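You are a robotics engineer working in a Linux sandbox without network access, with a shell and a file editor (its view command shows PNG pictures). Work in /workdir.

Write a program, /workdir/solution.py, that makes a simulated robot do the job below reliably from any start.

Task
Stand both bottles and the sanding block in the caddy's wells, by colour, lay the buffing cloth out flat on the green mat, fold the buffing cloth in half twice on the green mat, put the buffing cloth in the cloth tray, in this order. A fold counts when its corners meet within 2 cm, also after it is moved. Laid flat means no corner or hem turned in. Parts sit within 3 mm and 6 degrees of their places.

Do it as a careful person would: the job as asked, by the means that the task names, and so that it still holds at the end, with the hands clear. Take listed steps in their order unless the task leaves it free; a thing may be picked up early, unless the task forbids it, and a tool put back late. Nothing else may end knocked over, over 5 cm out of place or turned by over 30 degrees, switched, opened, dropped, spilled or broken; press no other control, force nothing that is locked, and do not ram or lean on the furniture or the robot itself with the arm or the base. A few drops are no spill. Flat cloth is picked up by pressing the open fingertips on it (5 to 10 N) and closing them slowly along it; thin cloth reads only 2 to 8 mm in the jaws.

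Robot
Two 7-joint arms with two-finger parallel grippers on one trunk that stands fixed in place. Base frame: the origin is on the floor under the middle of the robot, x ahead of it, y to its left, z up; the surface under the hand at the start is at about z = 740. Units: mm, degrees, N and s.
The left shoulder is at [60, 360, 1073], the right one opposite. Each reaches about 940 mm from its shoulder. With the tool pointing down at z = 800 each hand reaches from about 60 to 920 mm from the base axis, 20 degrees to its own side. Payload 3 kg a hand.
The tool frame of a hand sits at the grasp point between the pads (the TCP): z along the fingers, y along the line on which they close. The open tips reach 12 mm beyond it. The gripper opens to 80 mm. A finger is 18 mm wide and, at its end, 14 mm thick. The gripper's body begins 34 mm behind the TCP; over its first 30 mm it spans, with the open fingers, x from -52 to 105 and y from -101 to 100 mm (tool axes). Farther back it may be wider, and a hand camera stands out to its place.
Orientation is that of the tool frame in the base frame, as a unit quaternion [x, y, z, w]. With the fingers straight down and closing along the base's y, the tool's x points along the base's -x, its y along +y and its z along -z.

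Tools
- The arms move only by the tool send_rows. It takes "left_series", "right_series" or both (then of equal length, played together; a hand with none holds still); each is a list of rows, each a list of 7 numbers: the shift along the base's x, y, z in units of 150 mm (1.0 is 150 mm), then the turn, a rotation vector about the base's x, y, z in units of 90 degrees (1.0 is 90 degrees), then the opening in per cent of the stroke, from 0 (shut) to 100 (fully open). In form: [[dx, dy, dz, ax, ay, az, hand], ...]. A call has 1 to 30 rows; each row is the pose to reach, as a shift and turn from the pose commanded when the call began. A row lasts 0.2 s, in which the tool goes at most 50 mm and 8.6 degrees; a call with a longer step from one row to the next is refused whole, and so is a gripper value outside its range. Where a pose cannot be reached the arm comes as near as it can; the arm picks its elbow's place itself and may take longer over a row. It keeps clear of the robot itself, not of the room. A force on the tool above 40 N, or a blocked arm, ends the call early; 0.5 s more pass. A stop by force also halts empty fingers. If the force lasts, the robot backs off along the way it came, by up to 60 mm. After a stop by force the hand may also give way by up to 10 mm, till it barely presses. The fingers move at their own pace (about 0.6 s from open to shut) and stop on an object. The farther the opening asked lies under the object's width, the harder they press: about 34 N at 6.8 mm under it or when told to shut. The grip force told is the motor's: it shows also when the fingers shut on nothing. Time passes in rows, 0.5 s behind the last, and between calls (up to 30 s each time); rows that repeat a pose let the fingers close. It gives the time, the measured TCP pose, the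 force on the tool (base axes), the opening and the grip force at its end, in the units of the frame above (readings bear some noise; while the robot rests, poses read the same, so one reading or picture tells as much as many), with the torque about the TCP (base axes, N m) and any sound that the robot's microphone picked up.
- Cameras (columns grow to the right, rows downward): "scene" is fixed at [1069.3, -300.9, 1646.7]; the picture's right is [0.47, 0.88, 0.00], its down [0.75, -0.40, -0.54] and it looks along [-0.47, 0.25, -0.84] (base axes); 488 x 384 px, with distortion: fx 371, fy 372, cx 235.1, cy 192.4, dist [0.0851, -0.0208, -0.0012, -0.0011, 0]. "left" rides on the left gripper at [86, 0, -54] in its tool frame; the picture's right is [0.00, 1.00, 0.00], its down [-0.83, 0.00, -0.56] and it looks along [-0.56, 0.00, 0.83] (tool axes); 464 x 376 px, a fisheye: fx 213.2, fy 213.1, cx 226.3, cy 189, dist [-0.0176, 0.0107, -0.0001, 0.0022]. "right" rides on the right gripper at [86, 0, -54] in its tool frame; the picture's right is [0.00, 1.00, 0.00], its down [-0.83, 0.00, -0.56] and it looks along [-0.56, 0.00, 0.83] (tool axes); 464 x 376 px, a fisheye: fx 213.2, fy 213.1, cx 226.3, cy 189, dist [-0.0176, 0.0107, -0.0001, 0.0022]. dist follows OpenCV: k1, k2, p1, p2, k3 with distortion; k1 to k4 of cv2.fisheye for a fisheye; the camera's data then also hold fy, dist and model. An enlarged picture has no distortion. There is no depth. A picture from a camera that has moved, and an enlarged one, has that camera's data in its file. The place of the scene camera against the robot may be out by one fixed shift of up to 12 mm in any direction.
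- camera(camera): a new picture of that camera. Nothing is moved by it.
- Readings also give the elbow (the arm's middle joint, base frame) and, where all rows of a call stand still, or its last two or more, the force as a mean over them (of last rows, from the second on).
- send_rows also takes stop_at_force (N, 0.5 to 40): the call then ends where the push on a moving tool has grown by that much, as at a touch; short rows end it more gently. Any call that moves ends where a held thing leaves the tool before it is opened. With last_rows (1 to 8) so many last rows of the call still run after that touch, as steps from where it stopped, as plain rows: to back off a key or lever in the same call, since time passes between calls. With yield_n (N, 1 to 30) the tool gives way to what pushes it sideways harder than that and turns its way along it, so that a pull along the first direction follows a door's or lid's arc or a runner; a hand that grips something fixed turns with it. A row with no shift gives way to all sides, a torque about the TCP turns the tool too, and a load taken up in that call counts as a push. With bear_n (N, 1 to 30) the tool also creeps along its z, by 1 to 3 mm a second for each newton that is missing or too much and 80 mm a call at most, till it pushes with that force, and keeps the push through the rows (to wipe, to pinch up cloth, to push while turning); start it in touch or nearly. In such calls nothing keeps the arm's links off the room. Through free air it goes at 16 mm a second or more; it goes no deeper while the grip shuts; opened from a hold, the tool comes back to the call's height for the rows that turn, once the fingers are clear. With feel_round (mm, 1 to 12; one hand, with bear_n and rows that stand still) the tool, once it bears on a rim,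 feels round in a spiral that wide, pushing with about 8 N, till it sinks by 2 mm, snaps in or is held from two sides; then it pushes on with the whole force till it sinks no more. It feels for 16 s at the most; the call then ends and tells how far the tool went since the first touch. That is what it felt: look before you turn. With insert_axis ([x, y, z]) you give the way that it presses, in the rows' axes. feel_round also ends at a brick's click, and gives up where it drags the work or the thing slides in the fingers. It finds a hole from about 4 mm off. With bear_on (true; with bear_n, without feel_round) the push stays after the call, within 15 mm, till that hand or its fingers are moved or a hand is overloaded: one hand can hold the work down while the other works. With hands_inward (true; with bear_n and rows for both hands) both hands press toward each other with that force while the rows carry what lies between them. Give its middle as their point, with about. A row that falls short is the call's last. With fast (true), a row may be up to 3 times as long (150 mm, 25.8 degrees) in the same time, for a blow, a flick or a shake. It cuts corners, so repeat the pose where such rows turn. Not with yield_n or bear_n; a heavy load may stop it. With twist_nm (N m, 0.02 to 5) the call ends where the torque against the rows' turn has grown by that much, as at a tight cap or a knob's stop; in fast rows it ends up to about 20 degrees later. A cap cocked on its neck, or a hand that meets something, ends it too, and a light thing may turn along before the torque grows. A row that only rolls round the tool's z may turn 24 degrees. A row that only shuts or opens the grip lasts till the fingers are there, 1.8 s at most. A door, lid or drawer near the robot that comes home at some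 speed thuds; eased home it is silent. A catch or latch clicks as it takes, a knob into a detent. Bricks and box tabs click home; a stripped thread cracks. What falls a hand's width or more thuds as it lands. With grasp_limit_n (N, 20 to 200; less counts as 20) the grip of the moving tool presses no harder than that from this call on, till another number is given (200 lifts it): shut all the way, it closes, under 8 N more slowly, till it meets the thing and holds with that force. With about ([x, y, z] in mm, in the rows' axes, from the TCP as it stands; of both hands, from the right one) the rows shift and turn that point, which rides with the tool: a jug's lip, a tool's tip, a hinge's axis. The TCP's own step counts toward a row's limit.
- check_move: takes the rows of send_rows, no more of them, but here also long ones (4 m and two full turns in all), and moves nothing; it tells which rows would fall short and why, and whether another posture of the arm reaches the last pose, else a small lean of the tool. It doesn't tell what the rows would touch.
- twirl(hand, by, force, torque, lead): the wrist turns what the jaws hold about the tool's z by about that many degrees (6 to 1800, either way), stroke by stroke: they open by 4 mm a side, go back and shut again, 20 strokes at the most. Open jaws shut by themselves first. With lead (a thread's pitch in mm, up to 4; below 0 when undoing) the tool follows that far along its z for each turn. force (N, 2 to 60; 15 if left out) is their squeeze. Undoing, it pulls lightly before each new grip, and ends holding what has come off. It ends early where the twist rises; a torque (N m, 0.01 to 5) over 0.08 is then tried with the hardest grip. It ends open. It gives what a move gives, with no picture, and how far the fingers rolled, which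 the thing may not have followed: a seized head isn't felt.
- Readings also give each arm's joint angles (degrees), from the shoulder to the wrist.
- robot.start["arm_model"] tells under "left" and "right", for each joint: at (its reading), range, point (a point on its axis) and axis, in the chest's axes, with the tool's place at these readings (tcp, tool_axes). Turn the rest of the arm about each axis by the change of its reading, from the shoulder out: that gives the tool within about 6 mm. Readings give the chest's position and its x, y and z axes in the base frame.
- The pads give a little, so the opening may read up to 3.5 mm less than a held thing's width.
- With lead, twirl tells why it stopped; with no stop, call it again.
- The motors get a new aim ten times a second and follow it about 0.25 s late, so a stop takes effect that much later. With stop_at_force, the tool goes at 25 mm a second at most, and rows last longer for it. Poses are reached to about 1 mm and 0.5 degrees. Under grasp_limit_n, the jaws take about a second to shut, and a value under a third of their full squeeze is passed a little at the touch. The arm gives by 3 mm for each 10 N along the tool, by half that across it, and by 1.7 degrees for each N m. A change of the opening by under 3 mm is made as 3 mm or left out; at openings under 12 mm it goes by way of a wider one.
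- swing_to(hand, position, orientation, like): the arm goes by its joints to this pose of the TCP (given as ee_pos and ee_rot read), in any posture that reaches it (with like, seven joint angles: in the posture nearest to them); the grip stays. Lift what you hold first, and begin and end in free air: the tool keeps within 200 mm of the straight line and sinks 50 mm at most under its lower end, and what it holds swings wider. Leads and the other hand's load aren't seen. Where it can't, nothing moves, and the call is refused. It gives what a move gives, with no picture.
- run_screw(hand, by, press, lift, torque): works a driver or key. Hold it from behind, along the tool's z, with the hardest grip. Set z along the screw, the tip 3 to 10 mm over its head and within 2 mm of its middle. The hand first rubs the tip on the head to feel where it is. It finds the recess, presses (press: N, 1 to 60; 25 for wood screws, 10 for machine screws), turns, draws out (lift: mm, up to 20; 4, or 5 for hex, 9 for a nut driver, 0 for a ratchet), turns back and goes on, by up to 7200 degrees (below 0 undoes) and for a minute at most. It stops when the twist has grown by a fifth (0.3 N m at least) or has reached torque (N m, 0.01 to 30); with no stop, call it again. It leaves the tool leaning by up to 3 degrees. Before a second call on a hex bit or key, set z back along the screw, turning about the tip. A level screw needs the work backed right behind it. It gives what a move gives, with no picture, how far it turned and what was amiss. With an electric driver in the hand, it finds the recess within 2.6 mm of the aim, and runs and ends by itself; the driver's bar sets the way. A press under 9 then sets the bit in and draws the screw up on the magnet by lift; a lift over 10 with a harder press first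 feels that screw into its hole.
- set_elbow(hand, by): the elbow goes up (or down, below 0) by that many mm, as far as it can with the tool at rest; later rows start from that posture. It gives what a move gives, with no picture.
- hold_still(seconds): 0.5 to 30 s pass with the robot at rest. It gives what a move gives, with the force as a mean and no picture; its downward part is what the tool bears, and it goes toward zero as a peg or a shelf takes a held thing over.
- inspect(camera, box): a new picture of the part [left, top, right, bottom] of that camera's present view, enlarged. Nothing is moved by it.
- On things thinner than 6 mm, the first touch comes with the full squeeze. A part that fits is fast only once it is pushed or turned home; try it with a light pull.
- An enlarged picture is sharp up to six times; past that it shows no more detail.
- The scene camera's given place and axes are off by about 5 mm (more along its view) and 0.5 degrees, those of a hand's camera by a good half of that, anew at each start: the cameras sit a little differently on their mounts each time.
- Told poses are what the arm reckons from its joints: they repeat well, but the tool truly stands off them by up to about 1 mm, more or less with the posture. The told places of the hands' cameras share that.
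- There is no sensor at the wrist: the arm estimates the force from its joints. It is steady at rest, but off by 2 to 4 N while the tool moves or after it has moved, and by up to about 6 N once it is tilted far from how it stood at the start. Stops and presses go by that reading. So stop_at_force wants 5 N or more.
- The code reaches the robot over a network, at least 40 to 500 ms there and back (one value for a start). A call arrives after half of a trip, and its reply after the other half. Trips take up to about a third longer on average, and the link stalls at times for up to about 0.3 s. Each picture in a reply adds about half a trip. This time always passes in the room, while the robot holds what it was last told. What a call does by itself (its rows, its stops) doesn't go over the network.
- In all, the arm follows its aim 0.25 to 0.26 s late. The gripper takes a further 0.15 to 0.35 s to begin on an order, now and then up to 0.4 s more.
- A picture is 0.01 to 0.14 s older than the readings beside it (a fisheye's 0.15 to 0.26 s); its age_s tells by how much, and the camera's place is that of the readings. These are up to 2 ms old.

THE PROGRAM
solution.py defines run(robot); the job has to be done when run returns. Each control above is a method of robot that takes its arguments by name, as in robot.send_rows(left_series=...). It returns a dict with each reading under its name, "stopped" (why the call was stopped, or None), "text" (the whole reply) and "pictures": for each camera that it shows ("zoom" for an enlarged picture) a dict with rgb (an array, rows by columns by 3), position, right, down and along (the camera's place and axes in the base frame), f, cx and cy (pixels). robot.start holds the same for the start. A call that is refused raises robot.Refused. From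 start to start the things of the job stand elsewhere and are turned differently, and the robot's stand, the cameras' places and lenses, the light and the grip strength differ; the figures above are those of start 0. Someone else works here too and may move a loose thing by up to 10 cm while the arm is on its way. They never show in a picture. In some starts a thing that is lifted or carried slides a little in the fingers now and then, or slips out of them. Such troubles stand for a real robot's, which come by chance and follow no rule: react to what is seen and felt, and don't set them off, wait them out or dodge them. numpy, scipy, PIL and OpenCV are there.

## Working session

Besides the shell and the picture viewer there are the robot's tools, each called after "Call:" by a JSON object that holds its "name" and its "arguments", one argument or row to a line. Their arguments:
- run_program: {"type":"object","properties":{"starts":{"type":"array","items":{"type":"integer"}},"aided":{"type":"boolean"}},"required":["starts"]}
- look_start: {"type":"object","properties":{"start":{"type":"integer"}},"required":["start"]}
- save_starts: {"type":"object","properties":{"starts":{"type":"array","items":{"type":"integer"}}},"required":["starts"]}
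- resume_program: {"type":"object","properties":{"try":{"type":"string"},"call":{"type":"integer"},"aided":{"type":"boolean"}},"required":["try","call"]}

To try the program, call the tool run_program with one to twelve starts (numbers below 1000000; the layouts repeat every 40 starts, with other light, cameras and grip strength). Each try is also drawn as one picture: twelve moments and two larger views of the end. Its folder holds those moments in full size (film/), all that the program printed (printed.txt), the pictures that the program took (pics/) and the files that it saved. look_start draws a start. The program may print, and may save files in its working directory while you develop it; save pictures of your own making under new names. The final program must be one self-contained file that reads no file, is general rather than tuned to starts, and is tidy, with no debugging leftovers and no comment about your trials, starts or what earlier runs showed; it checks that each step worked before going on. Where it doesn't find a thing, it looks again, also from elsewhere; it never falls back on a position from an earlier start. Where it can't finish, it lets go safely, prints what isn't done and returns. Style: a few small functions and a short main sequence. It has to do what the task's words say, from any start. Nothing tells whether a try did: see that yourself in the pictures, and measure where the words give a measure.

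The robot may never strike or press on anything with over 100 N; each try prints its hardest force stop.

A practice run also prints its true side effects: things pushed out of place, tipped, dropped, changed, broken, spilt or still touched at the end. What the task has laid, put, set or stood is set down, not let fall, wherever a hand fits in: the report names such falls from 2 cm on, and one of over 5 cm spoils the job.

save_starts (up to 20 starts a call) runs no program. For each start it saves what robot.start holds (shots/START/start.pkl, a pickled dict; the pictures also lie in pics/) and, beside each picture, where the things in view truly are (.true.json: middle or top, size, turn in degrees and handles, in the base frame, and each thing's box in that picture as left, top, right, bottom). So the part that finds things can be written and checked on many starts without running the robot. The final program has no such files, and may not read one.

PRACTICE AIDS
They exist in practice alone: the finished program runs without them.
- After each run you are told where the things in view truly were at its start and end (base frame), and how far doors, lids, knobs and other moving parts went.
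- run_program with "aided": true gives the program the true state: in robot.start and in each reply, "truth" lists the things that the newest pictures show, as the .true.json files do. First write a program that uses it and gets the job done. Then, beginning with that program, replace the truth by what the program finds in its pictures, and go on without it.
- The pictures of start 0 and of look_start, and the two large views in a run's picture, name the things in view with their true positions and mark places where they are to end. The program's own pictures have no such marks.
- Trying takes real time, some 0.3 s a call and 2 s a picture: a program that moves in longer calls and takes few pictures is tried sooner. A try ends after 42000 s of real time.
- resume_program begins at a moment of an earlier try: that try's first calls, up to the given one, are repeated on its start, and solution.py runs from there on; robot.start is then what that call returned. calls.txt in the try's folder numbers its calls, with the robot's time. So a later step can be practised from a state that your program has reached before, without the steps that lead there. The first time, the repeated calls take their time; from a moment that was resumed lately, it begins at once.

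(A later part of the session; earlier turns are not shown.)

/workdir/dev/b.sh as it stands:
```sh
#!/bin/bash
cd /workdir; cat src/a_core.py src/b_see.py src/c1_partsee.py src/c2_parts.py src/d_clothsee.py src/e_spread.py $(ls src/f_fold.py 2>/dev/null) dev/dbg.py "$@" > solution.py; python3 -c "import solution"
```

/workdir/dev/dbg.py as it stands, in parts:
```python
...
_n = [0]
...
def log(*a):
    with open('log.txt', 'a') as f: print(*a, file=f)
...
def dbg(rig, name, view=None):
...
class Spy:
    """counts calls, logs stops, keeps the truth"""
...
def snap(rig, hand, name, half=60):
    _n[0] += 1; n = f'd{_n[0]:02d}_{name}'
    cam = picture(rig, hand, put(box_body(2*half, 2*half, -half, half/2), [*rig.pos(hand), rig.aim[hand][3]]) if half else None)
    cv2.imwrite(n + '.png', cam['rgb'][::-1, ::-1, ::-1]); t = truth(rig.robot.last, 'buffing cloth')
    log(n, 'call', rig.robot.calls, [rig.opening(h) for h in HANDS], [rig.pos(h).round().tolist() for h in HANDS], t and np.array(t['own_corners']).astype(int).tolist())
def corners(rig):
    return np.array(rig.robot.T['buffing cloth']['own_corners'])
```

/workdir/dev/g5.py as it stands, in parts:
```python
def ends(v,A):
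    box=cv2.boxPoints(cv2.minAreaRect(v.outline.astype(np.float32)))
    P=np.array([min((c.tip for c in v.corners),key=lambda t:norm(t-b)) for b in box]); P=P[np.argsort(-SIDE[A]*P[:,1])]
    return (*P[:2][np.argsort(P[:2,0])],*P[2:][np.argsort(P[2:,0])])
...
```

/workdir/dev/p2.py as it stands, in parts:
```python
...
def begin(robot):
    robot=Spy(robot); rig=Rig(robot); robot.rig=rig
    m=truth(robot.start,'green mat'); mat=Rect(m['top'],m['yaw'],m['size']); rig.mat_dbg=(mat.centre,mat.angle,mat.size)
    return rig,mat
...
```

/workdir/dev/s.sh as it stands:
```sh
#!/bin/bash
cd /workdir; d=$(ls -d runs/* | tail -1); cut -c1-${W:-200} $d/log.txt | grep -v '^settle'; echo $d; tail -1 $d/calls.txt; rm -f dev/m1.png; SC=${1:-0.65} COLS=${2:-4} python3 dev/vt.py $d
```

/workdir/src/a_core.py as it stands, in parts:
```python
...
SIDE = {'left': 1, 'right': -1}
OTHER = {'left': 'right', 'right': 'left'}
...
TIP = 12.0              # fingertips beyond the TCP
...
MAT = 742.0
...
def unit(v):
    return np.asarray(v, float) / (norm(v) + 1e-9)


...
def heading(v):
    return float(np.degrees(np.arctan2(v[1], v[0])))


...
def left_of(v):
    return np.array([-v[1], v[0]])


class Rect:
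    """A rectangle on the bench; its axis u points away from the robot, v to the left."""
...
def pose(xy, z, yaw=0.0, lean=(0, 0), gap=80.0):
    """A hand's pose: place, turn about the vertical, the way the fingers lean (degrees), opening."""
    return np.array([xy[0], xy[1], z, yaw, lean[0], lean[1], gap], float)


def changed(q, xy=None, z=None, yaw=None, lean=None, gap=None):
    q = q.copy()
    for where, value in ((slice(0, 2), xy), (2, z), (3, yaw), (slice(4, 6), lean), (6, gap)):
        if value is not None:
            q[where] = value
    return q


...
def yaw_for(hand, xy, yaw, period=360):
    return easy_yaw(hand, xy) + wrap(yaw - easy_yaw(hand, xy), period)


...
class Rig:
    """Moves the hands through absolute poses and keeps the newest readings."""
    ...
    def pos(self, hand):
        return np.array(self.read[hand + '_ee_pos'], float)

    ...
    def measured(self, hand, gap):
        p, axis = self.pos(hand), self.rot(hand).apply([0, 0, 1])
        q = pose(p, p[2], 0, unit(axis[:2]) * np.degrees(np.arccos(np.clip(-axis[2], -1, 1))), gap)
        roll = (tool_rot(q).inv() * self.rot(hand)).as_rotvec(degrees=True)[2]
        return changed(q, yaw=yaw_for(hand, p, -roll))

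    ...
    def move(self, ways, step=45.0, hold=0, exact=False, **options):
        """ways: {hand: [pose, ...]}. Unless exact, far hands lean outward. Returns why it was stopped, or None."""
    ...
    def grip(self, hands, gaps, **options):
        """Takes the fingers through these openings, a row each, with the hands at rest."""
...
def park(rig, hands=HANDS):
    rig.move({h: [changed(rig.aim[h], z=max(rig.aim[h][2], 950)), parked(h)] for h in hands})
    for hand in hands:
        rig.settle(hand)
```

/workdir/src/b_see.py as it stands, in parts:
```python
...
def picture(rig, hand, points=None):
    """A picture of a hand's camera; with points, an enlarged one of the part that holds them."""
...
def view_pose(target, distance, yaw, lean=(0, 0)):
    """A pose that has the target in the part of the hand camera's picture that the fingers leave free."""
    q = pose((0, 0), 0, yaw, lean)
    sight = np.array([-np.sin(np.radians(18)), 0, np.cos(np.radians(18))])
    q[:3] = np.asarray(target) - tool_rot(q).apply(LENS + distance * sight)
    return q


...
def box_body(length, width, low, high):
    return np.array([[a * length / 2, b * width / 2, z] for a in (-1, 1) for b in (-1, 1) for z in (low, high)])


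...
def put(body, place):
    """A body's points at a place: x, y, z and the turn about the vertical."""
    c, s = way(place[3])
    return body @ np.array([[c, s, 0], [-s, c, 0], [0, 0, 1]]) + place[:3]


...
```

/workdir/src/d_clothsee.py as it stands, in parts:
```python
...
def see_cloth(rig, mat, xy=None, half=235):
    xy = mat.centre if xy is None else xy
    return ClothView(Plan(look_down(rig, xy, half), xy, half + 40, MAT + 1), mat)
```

View /workdir/dev/m1.png

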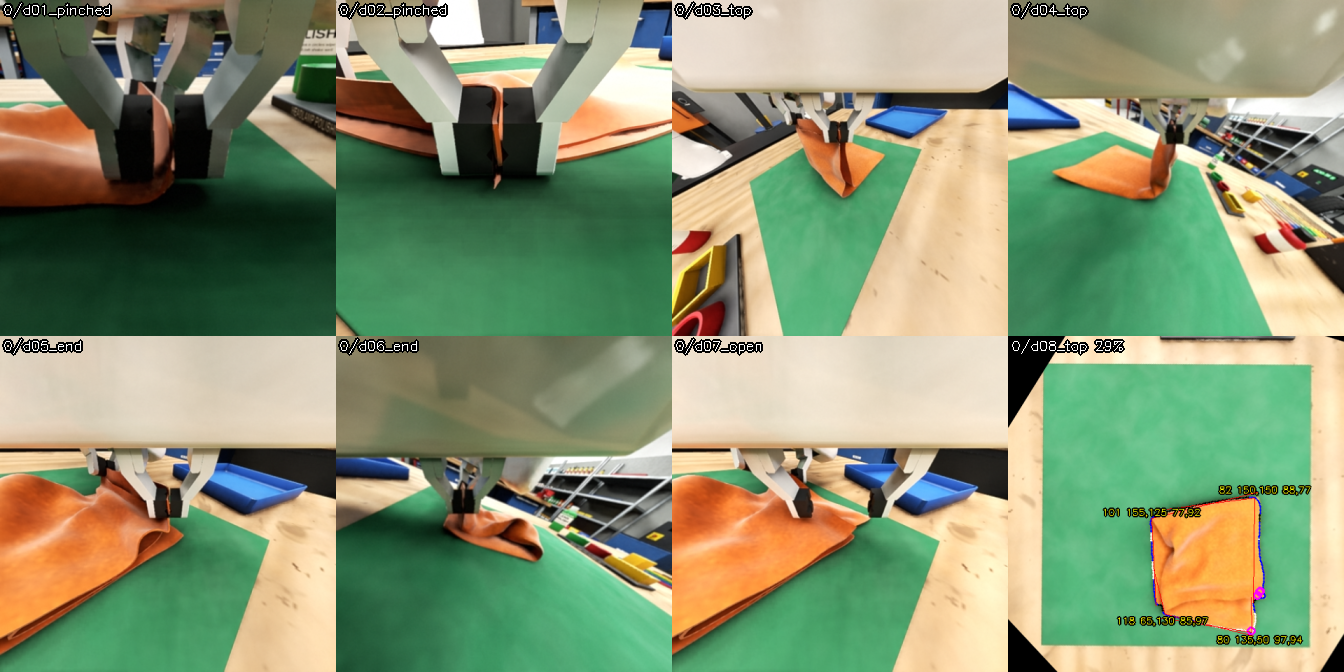

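```bash
cd /workdir && sed -n '2,5p' dev/g5.py >> dev/p2.py && cat >> dev/p2.py <<'E'
def shot(rig,hand,name,xy,half=70,high=60):
    _n[0]+=1; cam=picture(rig,hand,put(box_body(2*half,2*half,0,high),[*xy,MAT,rig.aim[hand][3]])); cv2.imwrite(f'd{_n[0]:02d}_{name}.png',cam['rgb'][::-1,::-1,::-1])
    log(_n[0],name,'call',rig.robot.calls,corners(rig).astype(int).tolist())
E
cat > dev/g7.py <<'E'

def run(robot):
    rig,mat=begin(robot)
    for A,side,dist in TESTS:
        B=OTHER[A]; K,S,K1,S1=ends(see_cloth(rig,mat),A); park(rig)
        n=unit(S-K); f=-SIDE[A]*left_of(n); m=K+82*n
        p,d=(S,-n) if side=='open' else (K,n)
        q=pose(p+30*f-16*d,MAT+TIP+5,yaw_for(A,p,heading(n)+180),gap=20)
        rig.move({A:[changed(q,z=950),changed(q,z=800)]}); rig.move({A:[q]},step=25); rig.grip([A],[20]*3,bear_n=6)
        q=rig.measured(A,20)
        rig.move({A:[changed(q,xy=q[:2]+(dist+7)*d)]},step=8,bear_n=5); log(rig.read[A+'_ft_force'],rig.pos(A))
        q=rig.measured(A,20); shot(rig,A,'pushed',q[:2],50)
        rig.move({A:[changed(q,z=q[2]+3,xy=q[:2]-15*d),changed(q,z=850,xy=q[:2]-25*d)]},step=20)
        rig.move({A:[view_pose([*m,MAT],260,yaw_for(A,p,heading(f)),40*f)]})
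        shot(rig,A,'left',m+20*f,70,30)
        v=see_cloth(rig,mat); dbg(rig,'top',v)
    print('real',round(time.time()-_T0))
TESTS=[('left','open',45),('right','crease',50)]
E
dev/b.sh dev/p2.py dev/g7.py
```

```text
(no output)
```

Call:
{"name": "resume_program", "arguments": {
  "try": "021_start0",
  "call": 94,
  "aided": true
}}

```text
start 0: the program ran to its end; ended at 304 s after 30 calls; force stops 1, the hardest at 40 N; side effects: none; picture: runs/041_start0/film.png
truly, at the start (base frame, mm): polish bottle middle [852.0, -316.0, 790.0], turned -155.0 degrees; sealant bottle middle [525.0, -319.0, 786.0], turned 58.0 degrees; sanding block middle [676.0, -437.0, 763.0], turned -91.0 degrees; buffing cloth middle [568.0, 45.0, 763.0], its own corners [[608.0, -19.0, 743.0], [663.0, 52.0, 767.0], [519.0, 28.0, 743.0], [504.0, -41.0, 753.0]], 22% lying open; green mat top [609.0, -15.0, 742.0], turned 90.0 degrees; cloth tray top [691.0, 353.0, 744.0], turned 73.0 degrees; polishing caddy middle [680.0, -285.0, 754.0], turned -180.0 degrees; red plug middle [583.0, -530.0, 746.0], turned 90.0 degrees; right lamp cluster middle [485.0, -601.0, 804.0], turned 90.0 degrees; red plug middle [583.0, -580.0, 746.0], turned 90.0 degrees; red test lead middle [702.0, -555.0, 742.0]; cloth tray middle [691.0, 353.0, 752.0], turned 73.0 degrees; blue plug middle [583.0, -630.0, 746.0], turned 90.0 degrees; blue plug middle [583.0, -680.0, 746.0], turned 90.0 degrees
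truly, at the end (base frame, mm): polish bottle middle [852.0, -316.0, 790.0], turned -155.0 degrees; sealant bottle middle [525.0, -319.0, 786.0], turned 58.0 degrees; sanding block middle [676.0, -437.0, 763.0], turned -91.0 degrees; buffing cloth middle [644.0, -21.0, 747.0], its own corners [[682.0, 119.0, 743.0], [705.0, -168.0, 746.0], [710.0, -169.0, 747.0], [692.0, 123.0, 743.0]], 46% lying open; green mat top [609.0, -15.0, 742.0], turned 90.0 degrees; cloth tray top [691.0, 353.0, 744.0], turned 73.0 degrees
real 47
```

```bash
cd /workdir && dev/s.sh 0.65 3 | grep -v -e 'held thing'
```

```text
[4.8, 0.9, 5.1] [692.   98.9 754.3]
1 pushed call 11 [[682, 119, 743], [705, -168, 745], [710, -169, 746], [683, 124, 747]]
2 left call 14 [[682, 119, 743], [705, -168, 746], [710, -169, 747], [692, 123, 743]]
d03_top t 278.2 call 17 [80.0, 79.6] [[682, 119, 743], [705, -168, 746], [710, -169, 747], [692, 123, 743]] 0.46
  STOP call 24 stopped in row 2 (right hand): the force on the tool passed its limit at 40 N (the readings are from after the stop); the commanded pose is now the measured one
[0.6, -0.1, -1.6] [ 549.9 -135.9  754.3]
4 pushed call 25 [[682, 119, 743], [705, -168, 746], [710, -169, 747], [692, 123, 743]]
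5 left call 28 [[682, 119, 743], [705, -168, 746], [710, -169, 747], [692, 123, 743]]
d06_top t 303.2 call 30 [80.0, 79.6] [[682, 119, 743], [705, -168, 746], [710, -169, 747], [692, 123, 743]] 0.46
runs/041_start0
124 303.4 s inspect
```

View /workdir/dev/m1.png

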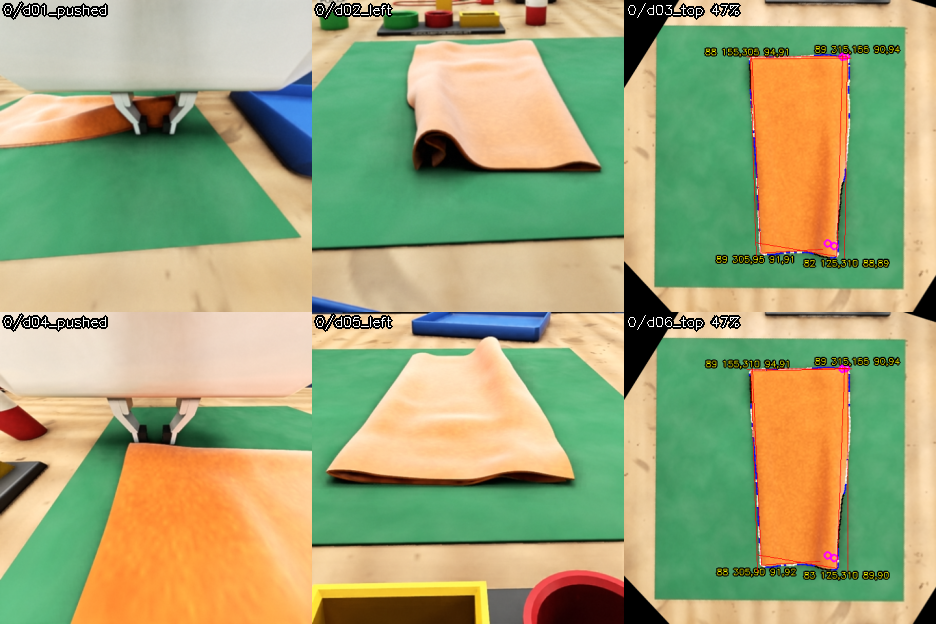

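```bash
cd /workdir && cat >> dev/p2.py <<'E'
def begin0(robot):
    robot=Spy(robot); rig=Rig(robot); robot.rig=rig; mat=Rect((609,-15),0,(370,390)); rig.mat_dbg=(mat.centre,mat.angle,mat.size)
    return rig,mat
E
cat > dev/g8.py <<'E'

def run(robot):
    rig,mat=begin0(robot)
    K1,S1,K,S=np.array([[564,-165.5],[712.4,-170],[580,133.5],[727,127]]); A,B='left','right'
    park(rig)
    n=unit(S-K); f=-SIDE[A]*left_of(n); m=K+100*n
    qs=pose(m+5*f,MAT+110,yaw_for(A,m,heading(n)+180),38*f,gap=80)
    rig.move({A:[changed(qs,z=950),qs]})
    rig.move({A:[changed(qs,z=MAT+52,xy=m+18*f),changed(qs,xy=m+40*f,z=MAT+45)]},step=15)
    snap(rig,A,'under',50)
    rig.move({A:[changed(qs,xy=m+30*f,z=MAT+46,gap=0)]},step=2,hold=2); snap(rig,A,'shut',50)
    a=m+30*f; a1=K1+102*n-32*f
    def st(s): return changed(qs,xy=a+(a1-a)*s,z=MAT+46-12*s+85*(1-abs(2*s-1)**1.7),lean=np.interp(s,[0,.45,.8,1],[38,-30,-30,-20])*f,gap=0)
    rig.move({A:[st(s) for s in np.linspace(0,.5,8)[1:]]},step=30); snap(rig,A,'top',70); dbg(rig,'top')
    rig.move({A:[st(s) for s in np.linspace(.5,.8,5)[1:]]},step=30); snap(rig,A,'mid',60)
    rig.move({A:[st(s) for s in np.linspace(.8,1,4)[1:]]},step=30); snap(rig,A,'end',60); dbg(rig,'end')
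    rig.grip([A],[15,24]); q=rig.aim[A]
    rig.move({A:[changed(q,xy=q[:2]+50*f,z=q[2]+15),changed(q,xy=q[:2]+50*f,z=900)]},step=20)
    v=see_cloth(rig,mat); dbg(rig,'top',v)
    print('real',round(time.time()-_T0))
E
dev/b.sh dev/p2.py dev/g8.py
```

```text
(no output)
```

Call:
{"name": "resume_program", "arguments": {
  "try": "041_start0",
  "call": 111,
  "aided": true
}}

```text
start 0: the program ran to its end; ended at 318 s after 23 calls; force stops 0; side effects: none; picture: runs/042_start0/film.png
truly, at the start (base frame, mm): polish bottle middle [852.0, -316.0, 790.0], turned -155.0 degrees; sealant bottle middle [525.0, -319.0, 786.0], turned 58.0 degrees; sanding block middle [676.0, -437.0, 763.0], turned -91.0 degrees; buffing cloth middle [568.0, 45.0, 763.0], its own corners [[608.0, -19.0, 743.0], [663.0, 52.0, 767.0], [519.0, 28.0, 743.0], [504.0, -41.0, 753.0]], 22% lying open; green mat top [609.0, -15.0, 742.0], turned 90.0 degrees; cloth tray top [691.0, 353.0, 744.0], turned 73.0 degrees; polishing caddy middle [680.0, -285.0, 754.0], turned -180.0 degrees; red plug middle [583.0, -530.0, 746.0], turned 90.0 degrees; right lamp cluster middle [485.0, -601.0, 804.0], turned 90.0 degrees; red plug middle [583.0, -580.0, 746.0], turned 90.0 degrees; red test lead middle [702.0, -555.0, 742.0]; cloth tray middle [691.0, 353.0, 752.0], turned 73.0 degrees; blue plug middle [583.0, -630.0, 746.0], turned 90.0 degrees; blue plug middle [583.0, -680.0, 746.0], turned 90.0 degrees
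truly, at the end (base frame, mm): polish bottle middle [852.0, -316.0, 790.0], turned -155.0 degrees; sealant bottle middle [525.0, -319.0, 786.0], turned 58.0 degrees; sanding block middle [676.0, -437.0, 763.0], turned -91.0 degrees; buffing cloth middle [642.0, -93.0, 749.0], its own corners [[689.0, -142.0, 771.0], [705.0, -168.0, 745.0], [708.0, -172.0, 746.0], [686.0, -178.0, 753.0]], 26% lying open; green mat top [609.0, -15.0, 742.0], turned 90.0 degrees; cloth tray top [691.0, 353.0, 744.0], turned 73.0 degrees
real 88
```

```bash
cd /workdir && dev/s.sh 0.7 4 | grep -v -e 'held thing'
```

```text
d01_under call 7 [80.0, 79.6] [[678.0, 90.0, 787.0], [520.0, -330.0, 1190.0]] [[683, 115, 743], [705, -168, 746], [710, -169, 747], [695, 121, 744]]
d02_shut call 9 [2.7, 79.6] [[678.0, 99.0, 789.0], [520.0, -330.0, 1190.0]] [[685, 85, 770], [705, -168, 746], [710, -169, 747], [702, 112, 800]]
d03_top call 11 [2.7, 79.6] [[673.0, -20.0, 867.0], [520.0, -330.0, 1190.0]] [[680, -8, 847], [705, -168, 746], [709, -170, 747], [696, -26, 882]]
d04_top t 296.0 call 12 [2.7, 79.6] [[680, -8, 847], [705, -168, 746], [709, -170, 747], [696, -26, 882]] 0.31
d05_mid call 14 [2.7, 79.6] [[670.0, -90.0, 827.0], [520.0, -330.0, 1190.0]] [[680, -80, 807], [705, -168, 746], [709, -171, 747], [690, -97, 845]]
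d06_end call 16 [2.7, 79.6] [[667.0, -138.0, 775.0], [520.0, -330.0, 1190.0]] [[678, -132, 755], [705, -168, 746], [708, -172, 747], [687, -143, 795]]
d07_end t 301.5 call 17 [2.7, 79.6] [[678, -132, 755], [705, -168, 746], [708, -172, 747], [687, -143, 795]] 0.26
d08_top t 317.5 call 23 [77.7, 79.6] [[689, -142, 771], [705, -168, 745], [708, -172, 746], [686, -178, 753]] 0.26
runs/042_start0
134 317.6 s inspect
```

View /workdir/dev/m1.png

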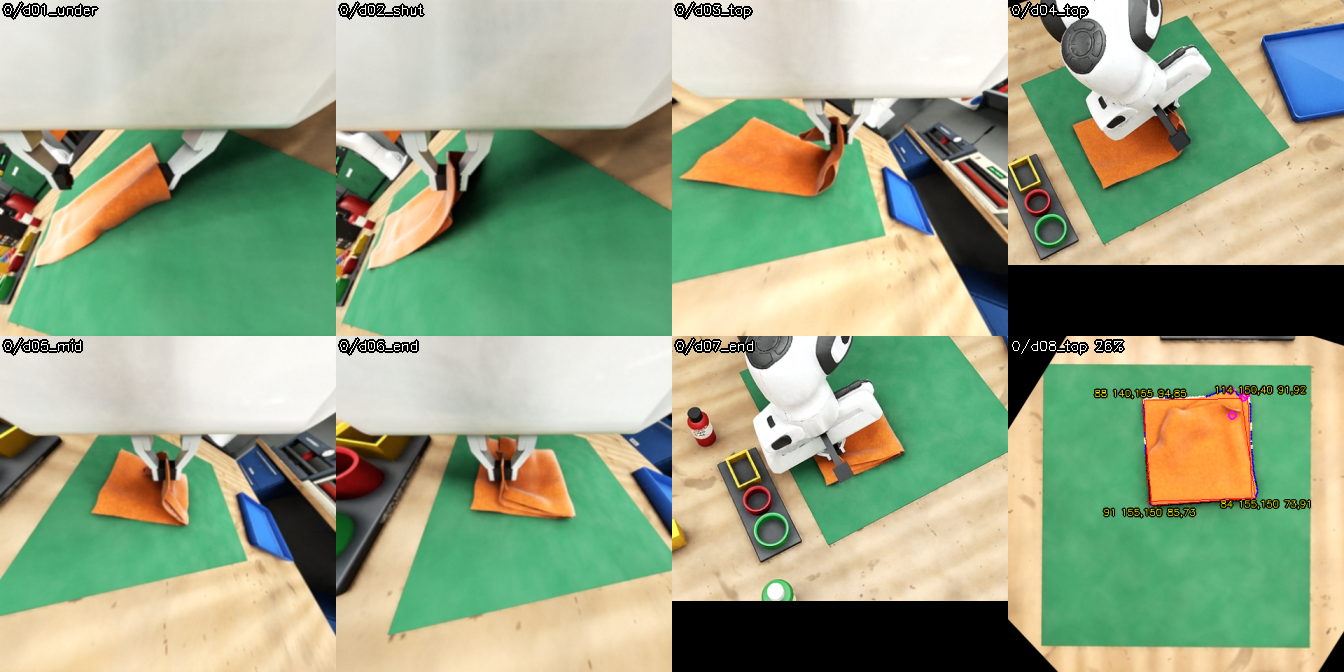

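```bash
cd /workdir && ls && ls src dev && wc -l src/*.py && cat src/a_core.py
```

```text
dev
old
pics
runs
shots
solution.py
src
start0
dev:
b.sh
base.py
col.py
dbg.py
e1.py
e10.py
e2.py
e3.py
e4.py
e5.py
e6.py
e7.py
e8.py
e9.py
f1.py
f2.py
f3.py
f4.py
f5.py
f6.py
f7.py
f8.py
f9.py
g1.py
g2.py
g3.py
g4.py
g5.py
g6.py
g7.py
g8.py
m1.png
m2.png
meas.py
mont.py
p2.py
s.sh
t1.py
t2.py
t3.py
t4.py
t5.py
t6.py
tab.py
tab2.py
vp.py
vt.py

src:
a_core.py
b_see.py
c1_partsee.py
c2_parts.py
d_clothsee.py
e_spread.py
  263 src/a_core.py
  187 src/b_see.py
  212 src/c1_partsee.py
  204 src/c2_parts.py
  104 src/d_clothsee.py
  162 src/e_spread.py
 1132 total
import itertools

import cv2
import numpy as np
from scipy import ndimage, optimize
from scipy.spatial.transform import Rotation as Rot

HANDS = ('left', 'right')
SIDE = {'left': 1, 'right': -1}
OTHER = {'left': 'right', 'right': 'left'}
SHOULDER = {h: np.array([60.0, 360.0 * SIDE[h], 1073.0]) for h in HANDS}
UPPER_ARM, FOREARM = 327.0, 393.0
ARM_SPAN = 703.0        # shoulder to wrist, a little short of the stretched arm
TIP = 12.0              # fingertips beyond the TCP
BENCH = 740.0
MAT = 742.0
TRAY_SIZE, TRAY_FLOOR, TRAY_RIM = 210.0, 744.0, 765.0
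CLEAR = 1190.0          # TCP height above everything on the bench
LENS = np.array([86.0, 0.0, -54.0])     # hand camera in the tool frame


class Failed(Exception):
    """A step could not be done."""


# ---------------------------------------------------------------- geometry

def norm(v):
    return float(np.linalg.norm(v))


def unit(v):
    return np.asarray(v, float) / (norm(v) + 1e-9)


def wrap(angle, period=360):
    return (angle + period / 2) % period - period / 2


def heading(v):
    return float(np.degrees(np.arctan2(v[1], v[0])))


def way(angle):
    return np.array([np.cos(np.radians(angle)), np.sin(np.radians(angle))])


def left_of(v):
    return np.array([-v[1], v[0]])


class Rect:
    """A rectangle on the bench; its axis u points away from the robot, v to the left."""

    def __init__(self, centre, angle, size):
        quarter = round(angle / 90)
        self.centre, self.angle = np.asarray(centre[:2], float), angle - 90 * quarter
        self.size = np.array(size[::-1] if quarter % 2 else size, float)
        self.axes = np.array([way(self.angle), way(self.angle + 90)])

    def at(self, u, v):
        return self.centre + np.array([u, v]) @ self.axes

    def local(self, xy):
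        return (np.asarray(xy) - self.centre) @ self.axes.T

    def inset(self, xy):
        """How far inside the border points lie."""
        return (self.size / 2 - np.abs(self.local(xy))).min(-1)


def pose(xy, z, yaw=0.0, lean=(0, 0), gap=80.0):
    """A hand's pose: place, turn about the vertical, the way the fingers lean (degrees), opening."""
    return np.array([xy[0], xy[1], z, yaw, lean[0], lean[1], gap], float)


def changed(q, xy=None, z=None, yaw=None, lean=None, gap=None):
    q = q.copy()
    for where, value in ((slice(0, 2), xy), (2, z), (3, yaw), (slice(4, 6), lean), (6, gap)):
        if value is not None:
            q[where] = value
    return q


def tool_rot(q):
    return (Rot.from_rotvec([q[5], -q[4], 0], degrees=True) * Rot.from_euler('z', q[3], degrees=True)
            * Rot.from_quat([0, 1, 0, 0]))


def finger_way(q):
    tilt = np.radians(np.hypot(q[4], q[5]))
    return np.array([*unit(q[4:6]) * np.sin(tilt), -np.cos(tilt)])


def outward(hand, xy):
    return unit(np.asarray(xy[:2]) - SHOULDER[hand][:2])


def nearer_hand(xy):
    return 'left' if xy[1] > 0 else 'right'


def stretch(hand, q):
    """Distance from the shoulder to the wrist that a pose needs."""
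    axis = finger_way(q)
    v = q[:3] - 207 * axis - SHOULDER[hand]
    along = v @ axis
    return float(np.hypot(along, norm(v - along * axis) - 88))


def wrist_bend(hand, q):
    """Angle between the forearm and the fingers; near zero the wrist would have to spin round."""
    lean = q[4:6] @ outward(hand, q)
    wrist = [norm(q[:2] - SHOULDER[hand][:2]), q[2] - SHOULDER[hand][2]] + 207 * way(90 + lean) - 88 * way(lean)
    cosine = (norm(wrist) ** 2 + FOREARM ** 2 - UPPER_ARM ** 2) / (2 * norm(wrist) * FOREARM)
    return 78 + heading(wrist) - np.degrees(np.arccos(min(cosine, 1))) - lean


def leaned_out(hand, q, span=ARM_SPAN):
    """The pose with the fingers leaning outward as far as the arm's length calls for."""
    best = q
    for extra in range(1, 60):
        if stretch(hand, best) <= span:
            break
        trial = changed(q, lean=q[4:6] + extra * outward(hand, q))
        if stretch(hand, trial) > stretch(hand, best):
            break
        best = trial
    return best


def easy_yaw(hand, xy):
    """The yaw at which the last joint is in the middle of its range."""
    return heading(outward(hand, xy)) - 45 * SIDE[hand]


def yaw_for(hand, xy, yaw, period=360):
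    return easy_yaw(hand, xy) + wrap(yaw - easy_yaw(hand, xy), period)


def clearance(q, points):
    """How near the fingers, the gripper's body, its camera and the wrist come to any of the points,
    and all but the fingers to the bench."""
    axes = tool_rot(q).as_matrix()
    local = (points - q[:3]) @ axes
    local[:, 1] = np.abs(local[:, 1])
    pad = q[6] / 2
    boxes = np.array([[(-9, pad, -12), (9, pad + 15, TIP)], [(-12, pad, -34), (12, pad + 28, -12)],
                      [(-36, -101, -110), (36, 101, -34)], [(-52, -32, -110), (105, 32, -34)],
                      [(-60, -60, -280), (60, 60, -110)]])
    outside = np.maximum(boxes[:, None, 0] - local, local - boxes[:, None, 1])
    above = q[2] - BENCH + (boxes[2:] * axes[2]).min(1).sum(1).min()
    return float(min(above, (np.linalg.norm(np.maximum(outside, 0), axis=2) + np.minimum(outside.max(2), 0)).min()))


def awkwardness(hand, q, obstacles):
    """A cost that is small for a roomy pose in easy reach, and over 100 for one that cannot be taken."""
    room, far = clearance(q, obstacles), stretch(hand, q)
    twist = abs(q[3] - easy_yaw(hand, q))
    return (max(0, 20 - room) + 30 * max(0, 6 - room) + 0.2 * max(0, far - ARM_SPAN + 25) + 10 * max(0, far - ARM_SPAN)
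            + 0.02 * twist + 4 * max(0, twist - 140) + 2 * max(0, 18 - wrist_bend(hand, q)))


# ---------------------------------------------------------------- the arms

class Rig:
    """Moves the hands through absolute poses and keeps the newest readings."""

    def __init__(self, robot):
        self.robot = robot
        self.read = robot.start
        self.mount = {h: np.zeros(6) for h in HANDS}
        self.aim = {h: self.measured(h, min(self.opening(h), 80.0)) for h in HANDS}

    def pos(self, hand):
        return np.array(self.read[hand + '_ee_pos'], float)

    def rot(self, hand):
        return Rot.from_quat(self.read[hand + '_ee_rot'])

    def opening(self, hand):
        return float(self.read[hand + '_opening'])

    def measured(self, hand, gap):
        p, axis = self.pos(hand), self.rot(hand).apply([0, 0, 1])
        q = pose(p, p[2], 0, unit(axis[:2]) * np.degrees(np.arccos(np.clip(-axis[2], -1, 1))), gap)
        roll = (tool_rot(q).inv() * self.rot(hand)).as_rotvec(degrees=True)[2]
        return changed(q, yaw=yaw_for(hand, p, -roll))

    def trace(self, ways, step, span):
        """Poses, one a row, along straight lines through each hand's waypoints."""
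        now = {h: self.measured(h, self.aim[h][6]) for h in ways}
        rows = {h: [] for h in ways}
        for i in range(max(len(w) for w in ways.values())):
            goal = {h: w[min(i, len(w) - 1)] for h, w in ways.items()}
            part = np.linspace(0, 1, 41)
            fine = {h: np.array([leaned_out(h, now[h] + (goal[h] - now[h]) * t, span) if t else now[h] for t in part])
                    for h in ways}
            cost = np.full(40, 1e-4)
            for path in fine.values():
                d = np.diff(path, axis=0)
                turn = np.hypot(d[:, 3], np.hypot(d[:, 4], d[:, 5])) + 0.3 * np.hypot(d[:, 4], d[:, 5])
                cost = np.maximum(cost, np.maximum(np.linalg.norm(d[:, :3], axis=1) / step, turn / 7.8))
            run = np.r_[0, np.cumsum(cost)]
            marks = np.linspace(0, run[-1], int(np.ceil(run[-1])) + 1)[1:]
            for h, path in fine.items():
                rows[h] += list(np.array([np.interp(marks, run, column) for column in path.T]).T)
                now[h] = path[-1]
        return rows

    def move(self, ways, step=45.0, hold=0, exact=False, **options):
        """ways: {hand: [pose, ...]}. Unless exact, far hands lean outward. Returns why it was stopped, or None."""
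        rows = {h: r + [r[-1]] * hold for h, r in self.trace(ways, step, np.inf if exact else ARM_SPAN).items()}
        base = {h: (self.pos(h), self.rot(h)) for h in ways}
        self.aim.update({h: w[-1].copy() for h, w in ways.items()})
        for first in range(0, len(next(iter(rows.values()))), 30):
            series = {}
            for h in ways:
                part, (p, r) = rows[h][first:first + 30], base[h]
                series[h + '_series'] = [
                    [*((q[:3] - p) / 150).tolist(), *((tool_rot(q) * r.inv()).as_rotvec(degrees=True) / 90).tolist(),
                     float(np.clip(q[6] / 0.8, 0, 100))] for q in part]
                base[h] = (part[-1][:3], tool_rot(part[-1]))
            self.read = self.robot.send_rows(**series, **options)
            if self.read['stopped'] or any(norm(self.pos(h) - base[h][0]) > 9 for h in ways):
                return self.read['stopped'] or 'out of reach'
        return None

    def rise(self, hand, z):
        return self.move({hand: [changed(self.measured(hand, self.aim[hand][6]), z=z)]}, step=25, exact=True)

    def settle(self, hand, elbow=0):
        """In free air, swings an arm that is wound up or short of its aim into a plain posture,
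        with the elbow this far inward."""
        joints, q = self.read[hand + '_joint angles'], leaned_out(hand, self.aim[hand])
        if abs(joints[2] + elbow) > 18 or abs(joints[4]) > 80 or norm(self.pos(hand) - q[:3]) > 9:
            out = heading(outward(hand, q))
            plain = [elbow - SIDE[hand] * out, joints[1], -elbow, joints[3], 0, 70, float(SIDE[hand] * (q[3] - out))]
            t = self.read['t']  # DBG
            try:
                self.read = self.robot.swing_to(hand=hand, position=q[:3].tolist(),
                                                orientation=tool_rot(q).as_quat().tolist(), like=plain)
            except self.robot.Refused:
                self.aim[hand] = self.measured(hand, q[6])
            log('settle', hand, joints, '->', self.read[hand + '_joint angles'], round(self.read['t'] - t, 1), self.read['stopped'])

    def grip(self, hands, gaps, **options):
        """Takes the fingers through these openings, a row each, with the hands at rest."""
        rows = [[0, 0, 0, 0, 0, 0, float(g / 0.8)] for g in gaps]
        self.read = self.robot.send_rows(**{h + '_series': rows for h in hands}, **options)
        for h in hands:
            self.aim[h][6] = gaps[-1]
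        return self.read['stopped']


def parked(hand):
    return pose((520, 330 * SIDE[hand]), CLEAR)


def park(rig, hands=HANDS):
    rig.move({h: [changed(rig.aim[h], z=max(rig.aim[h][2], 950)), parked(h)] for h in hands})
    for hand in hands:
        rig.settle(hand)
```

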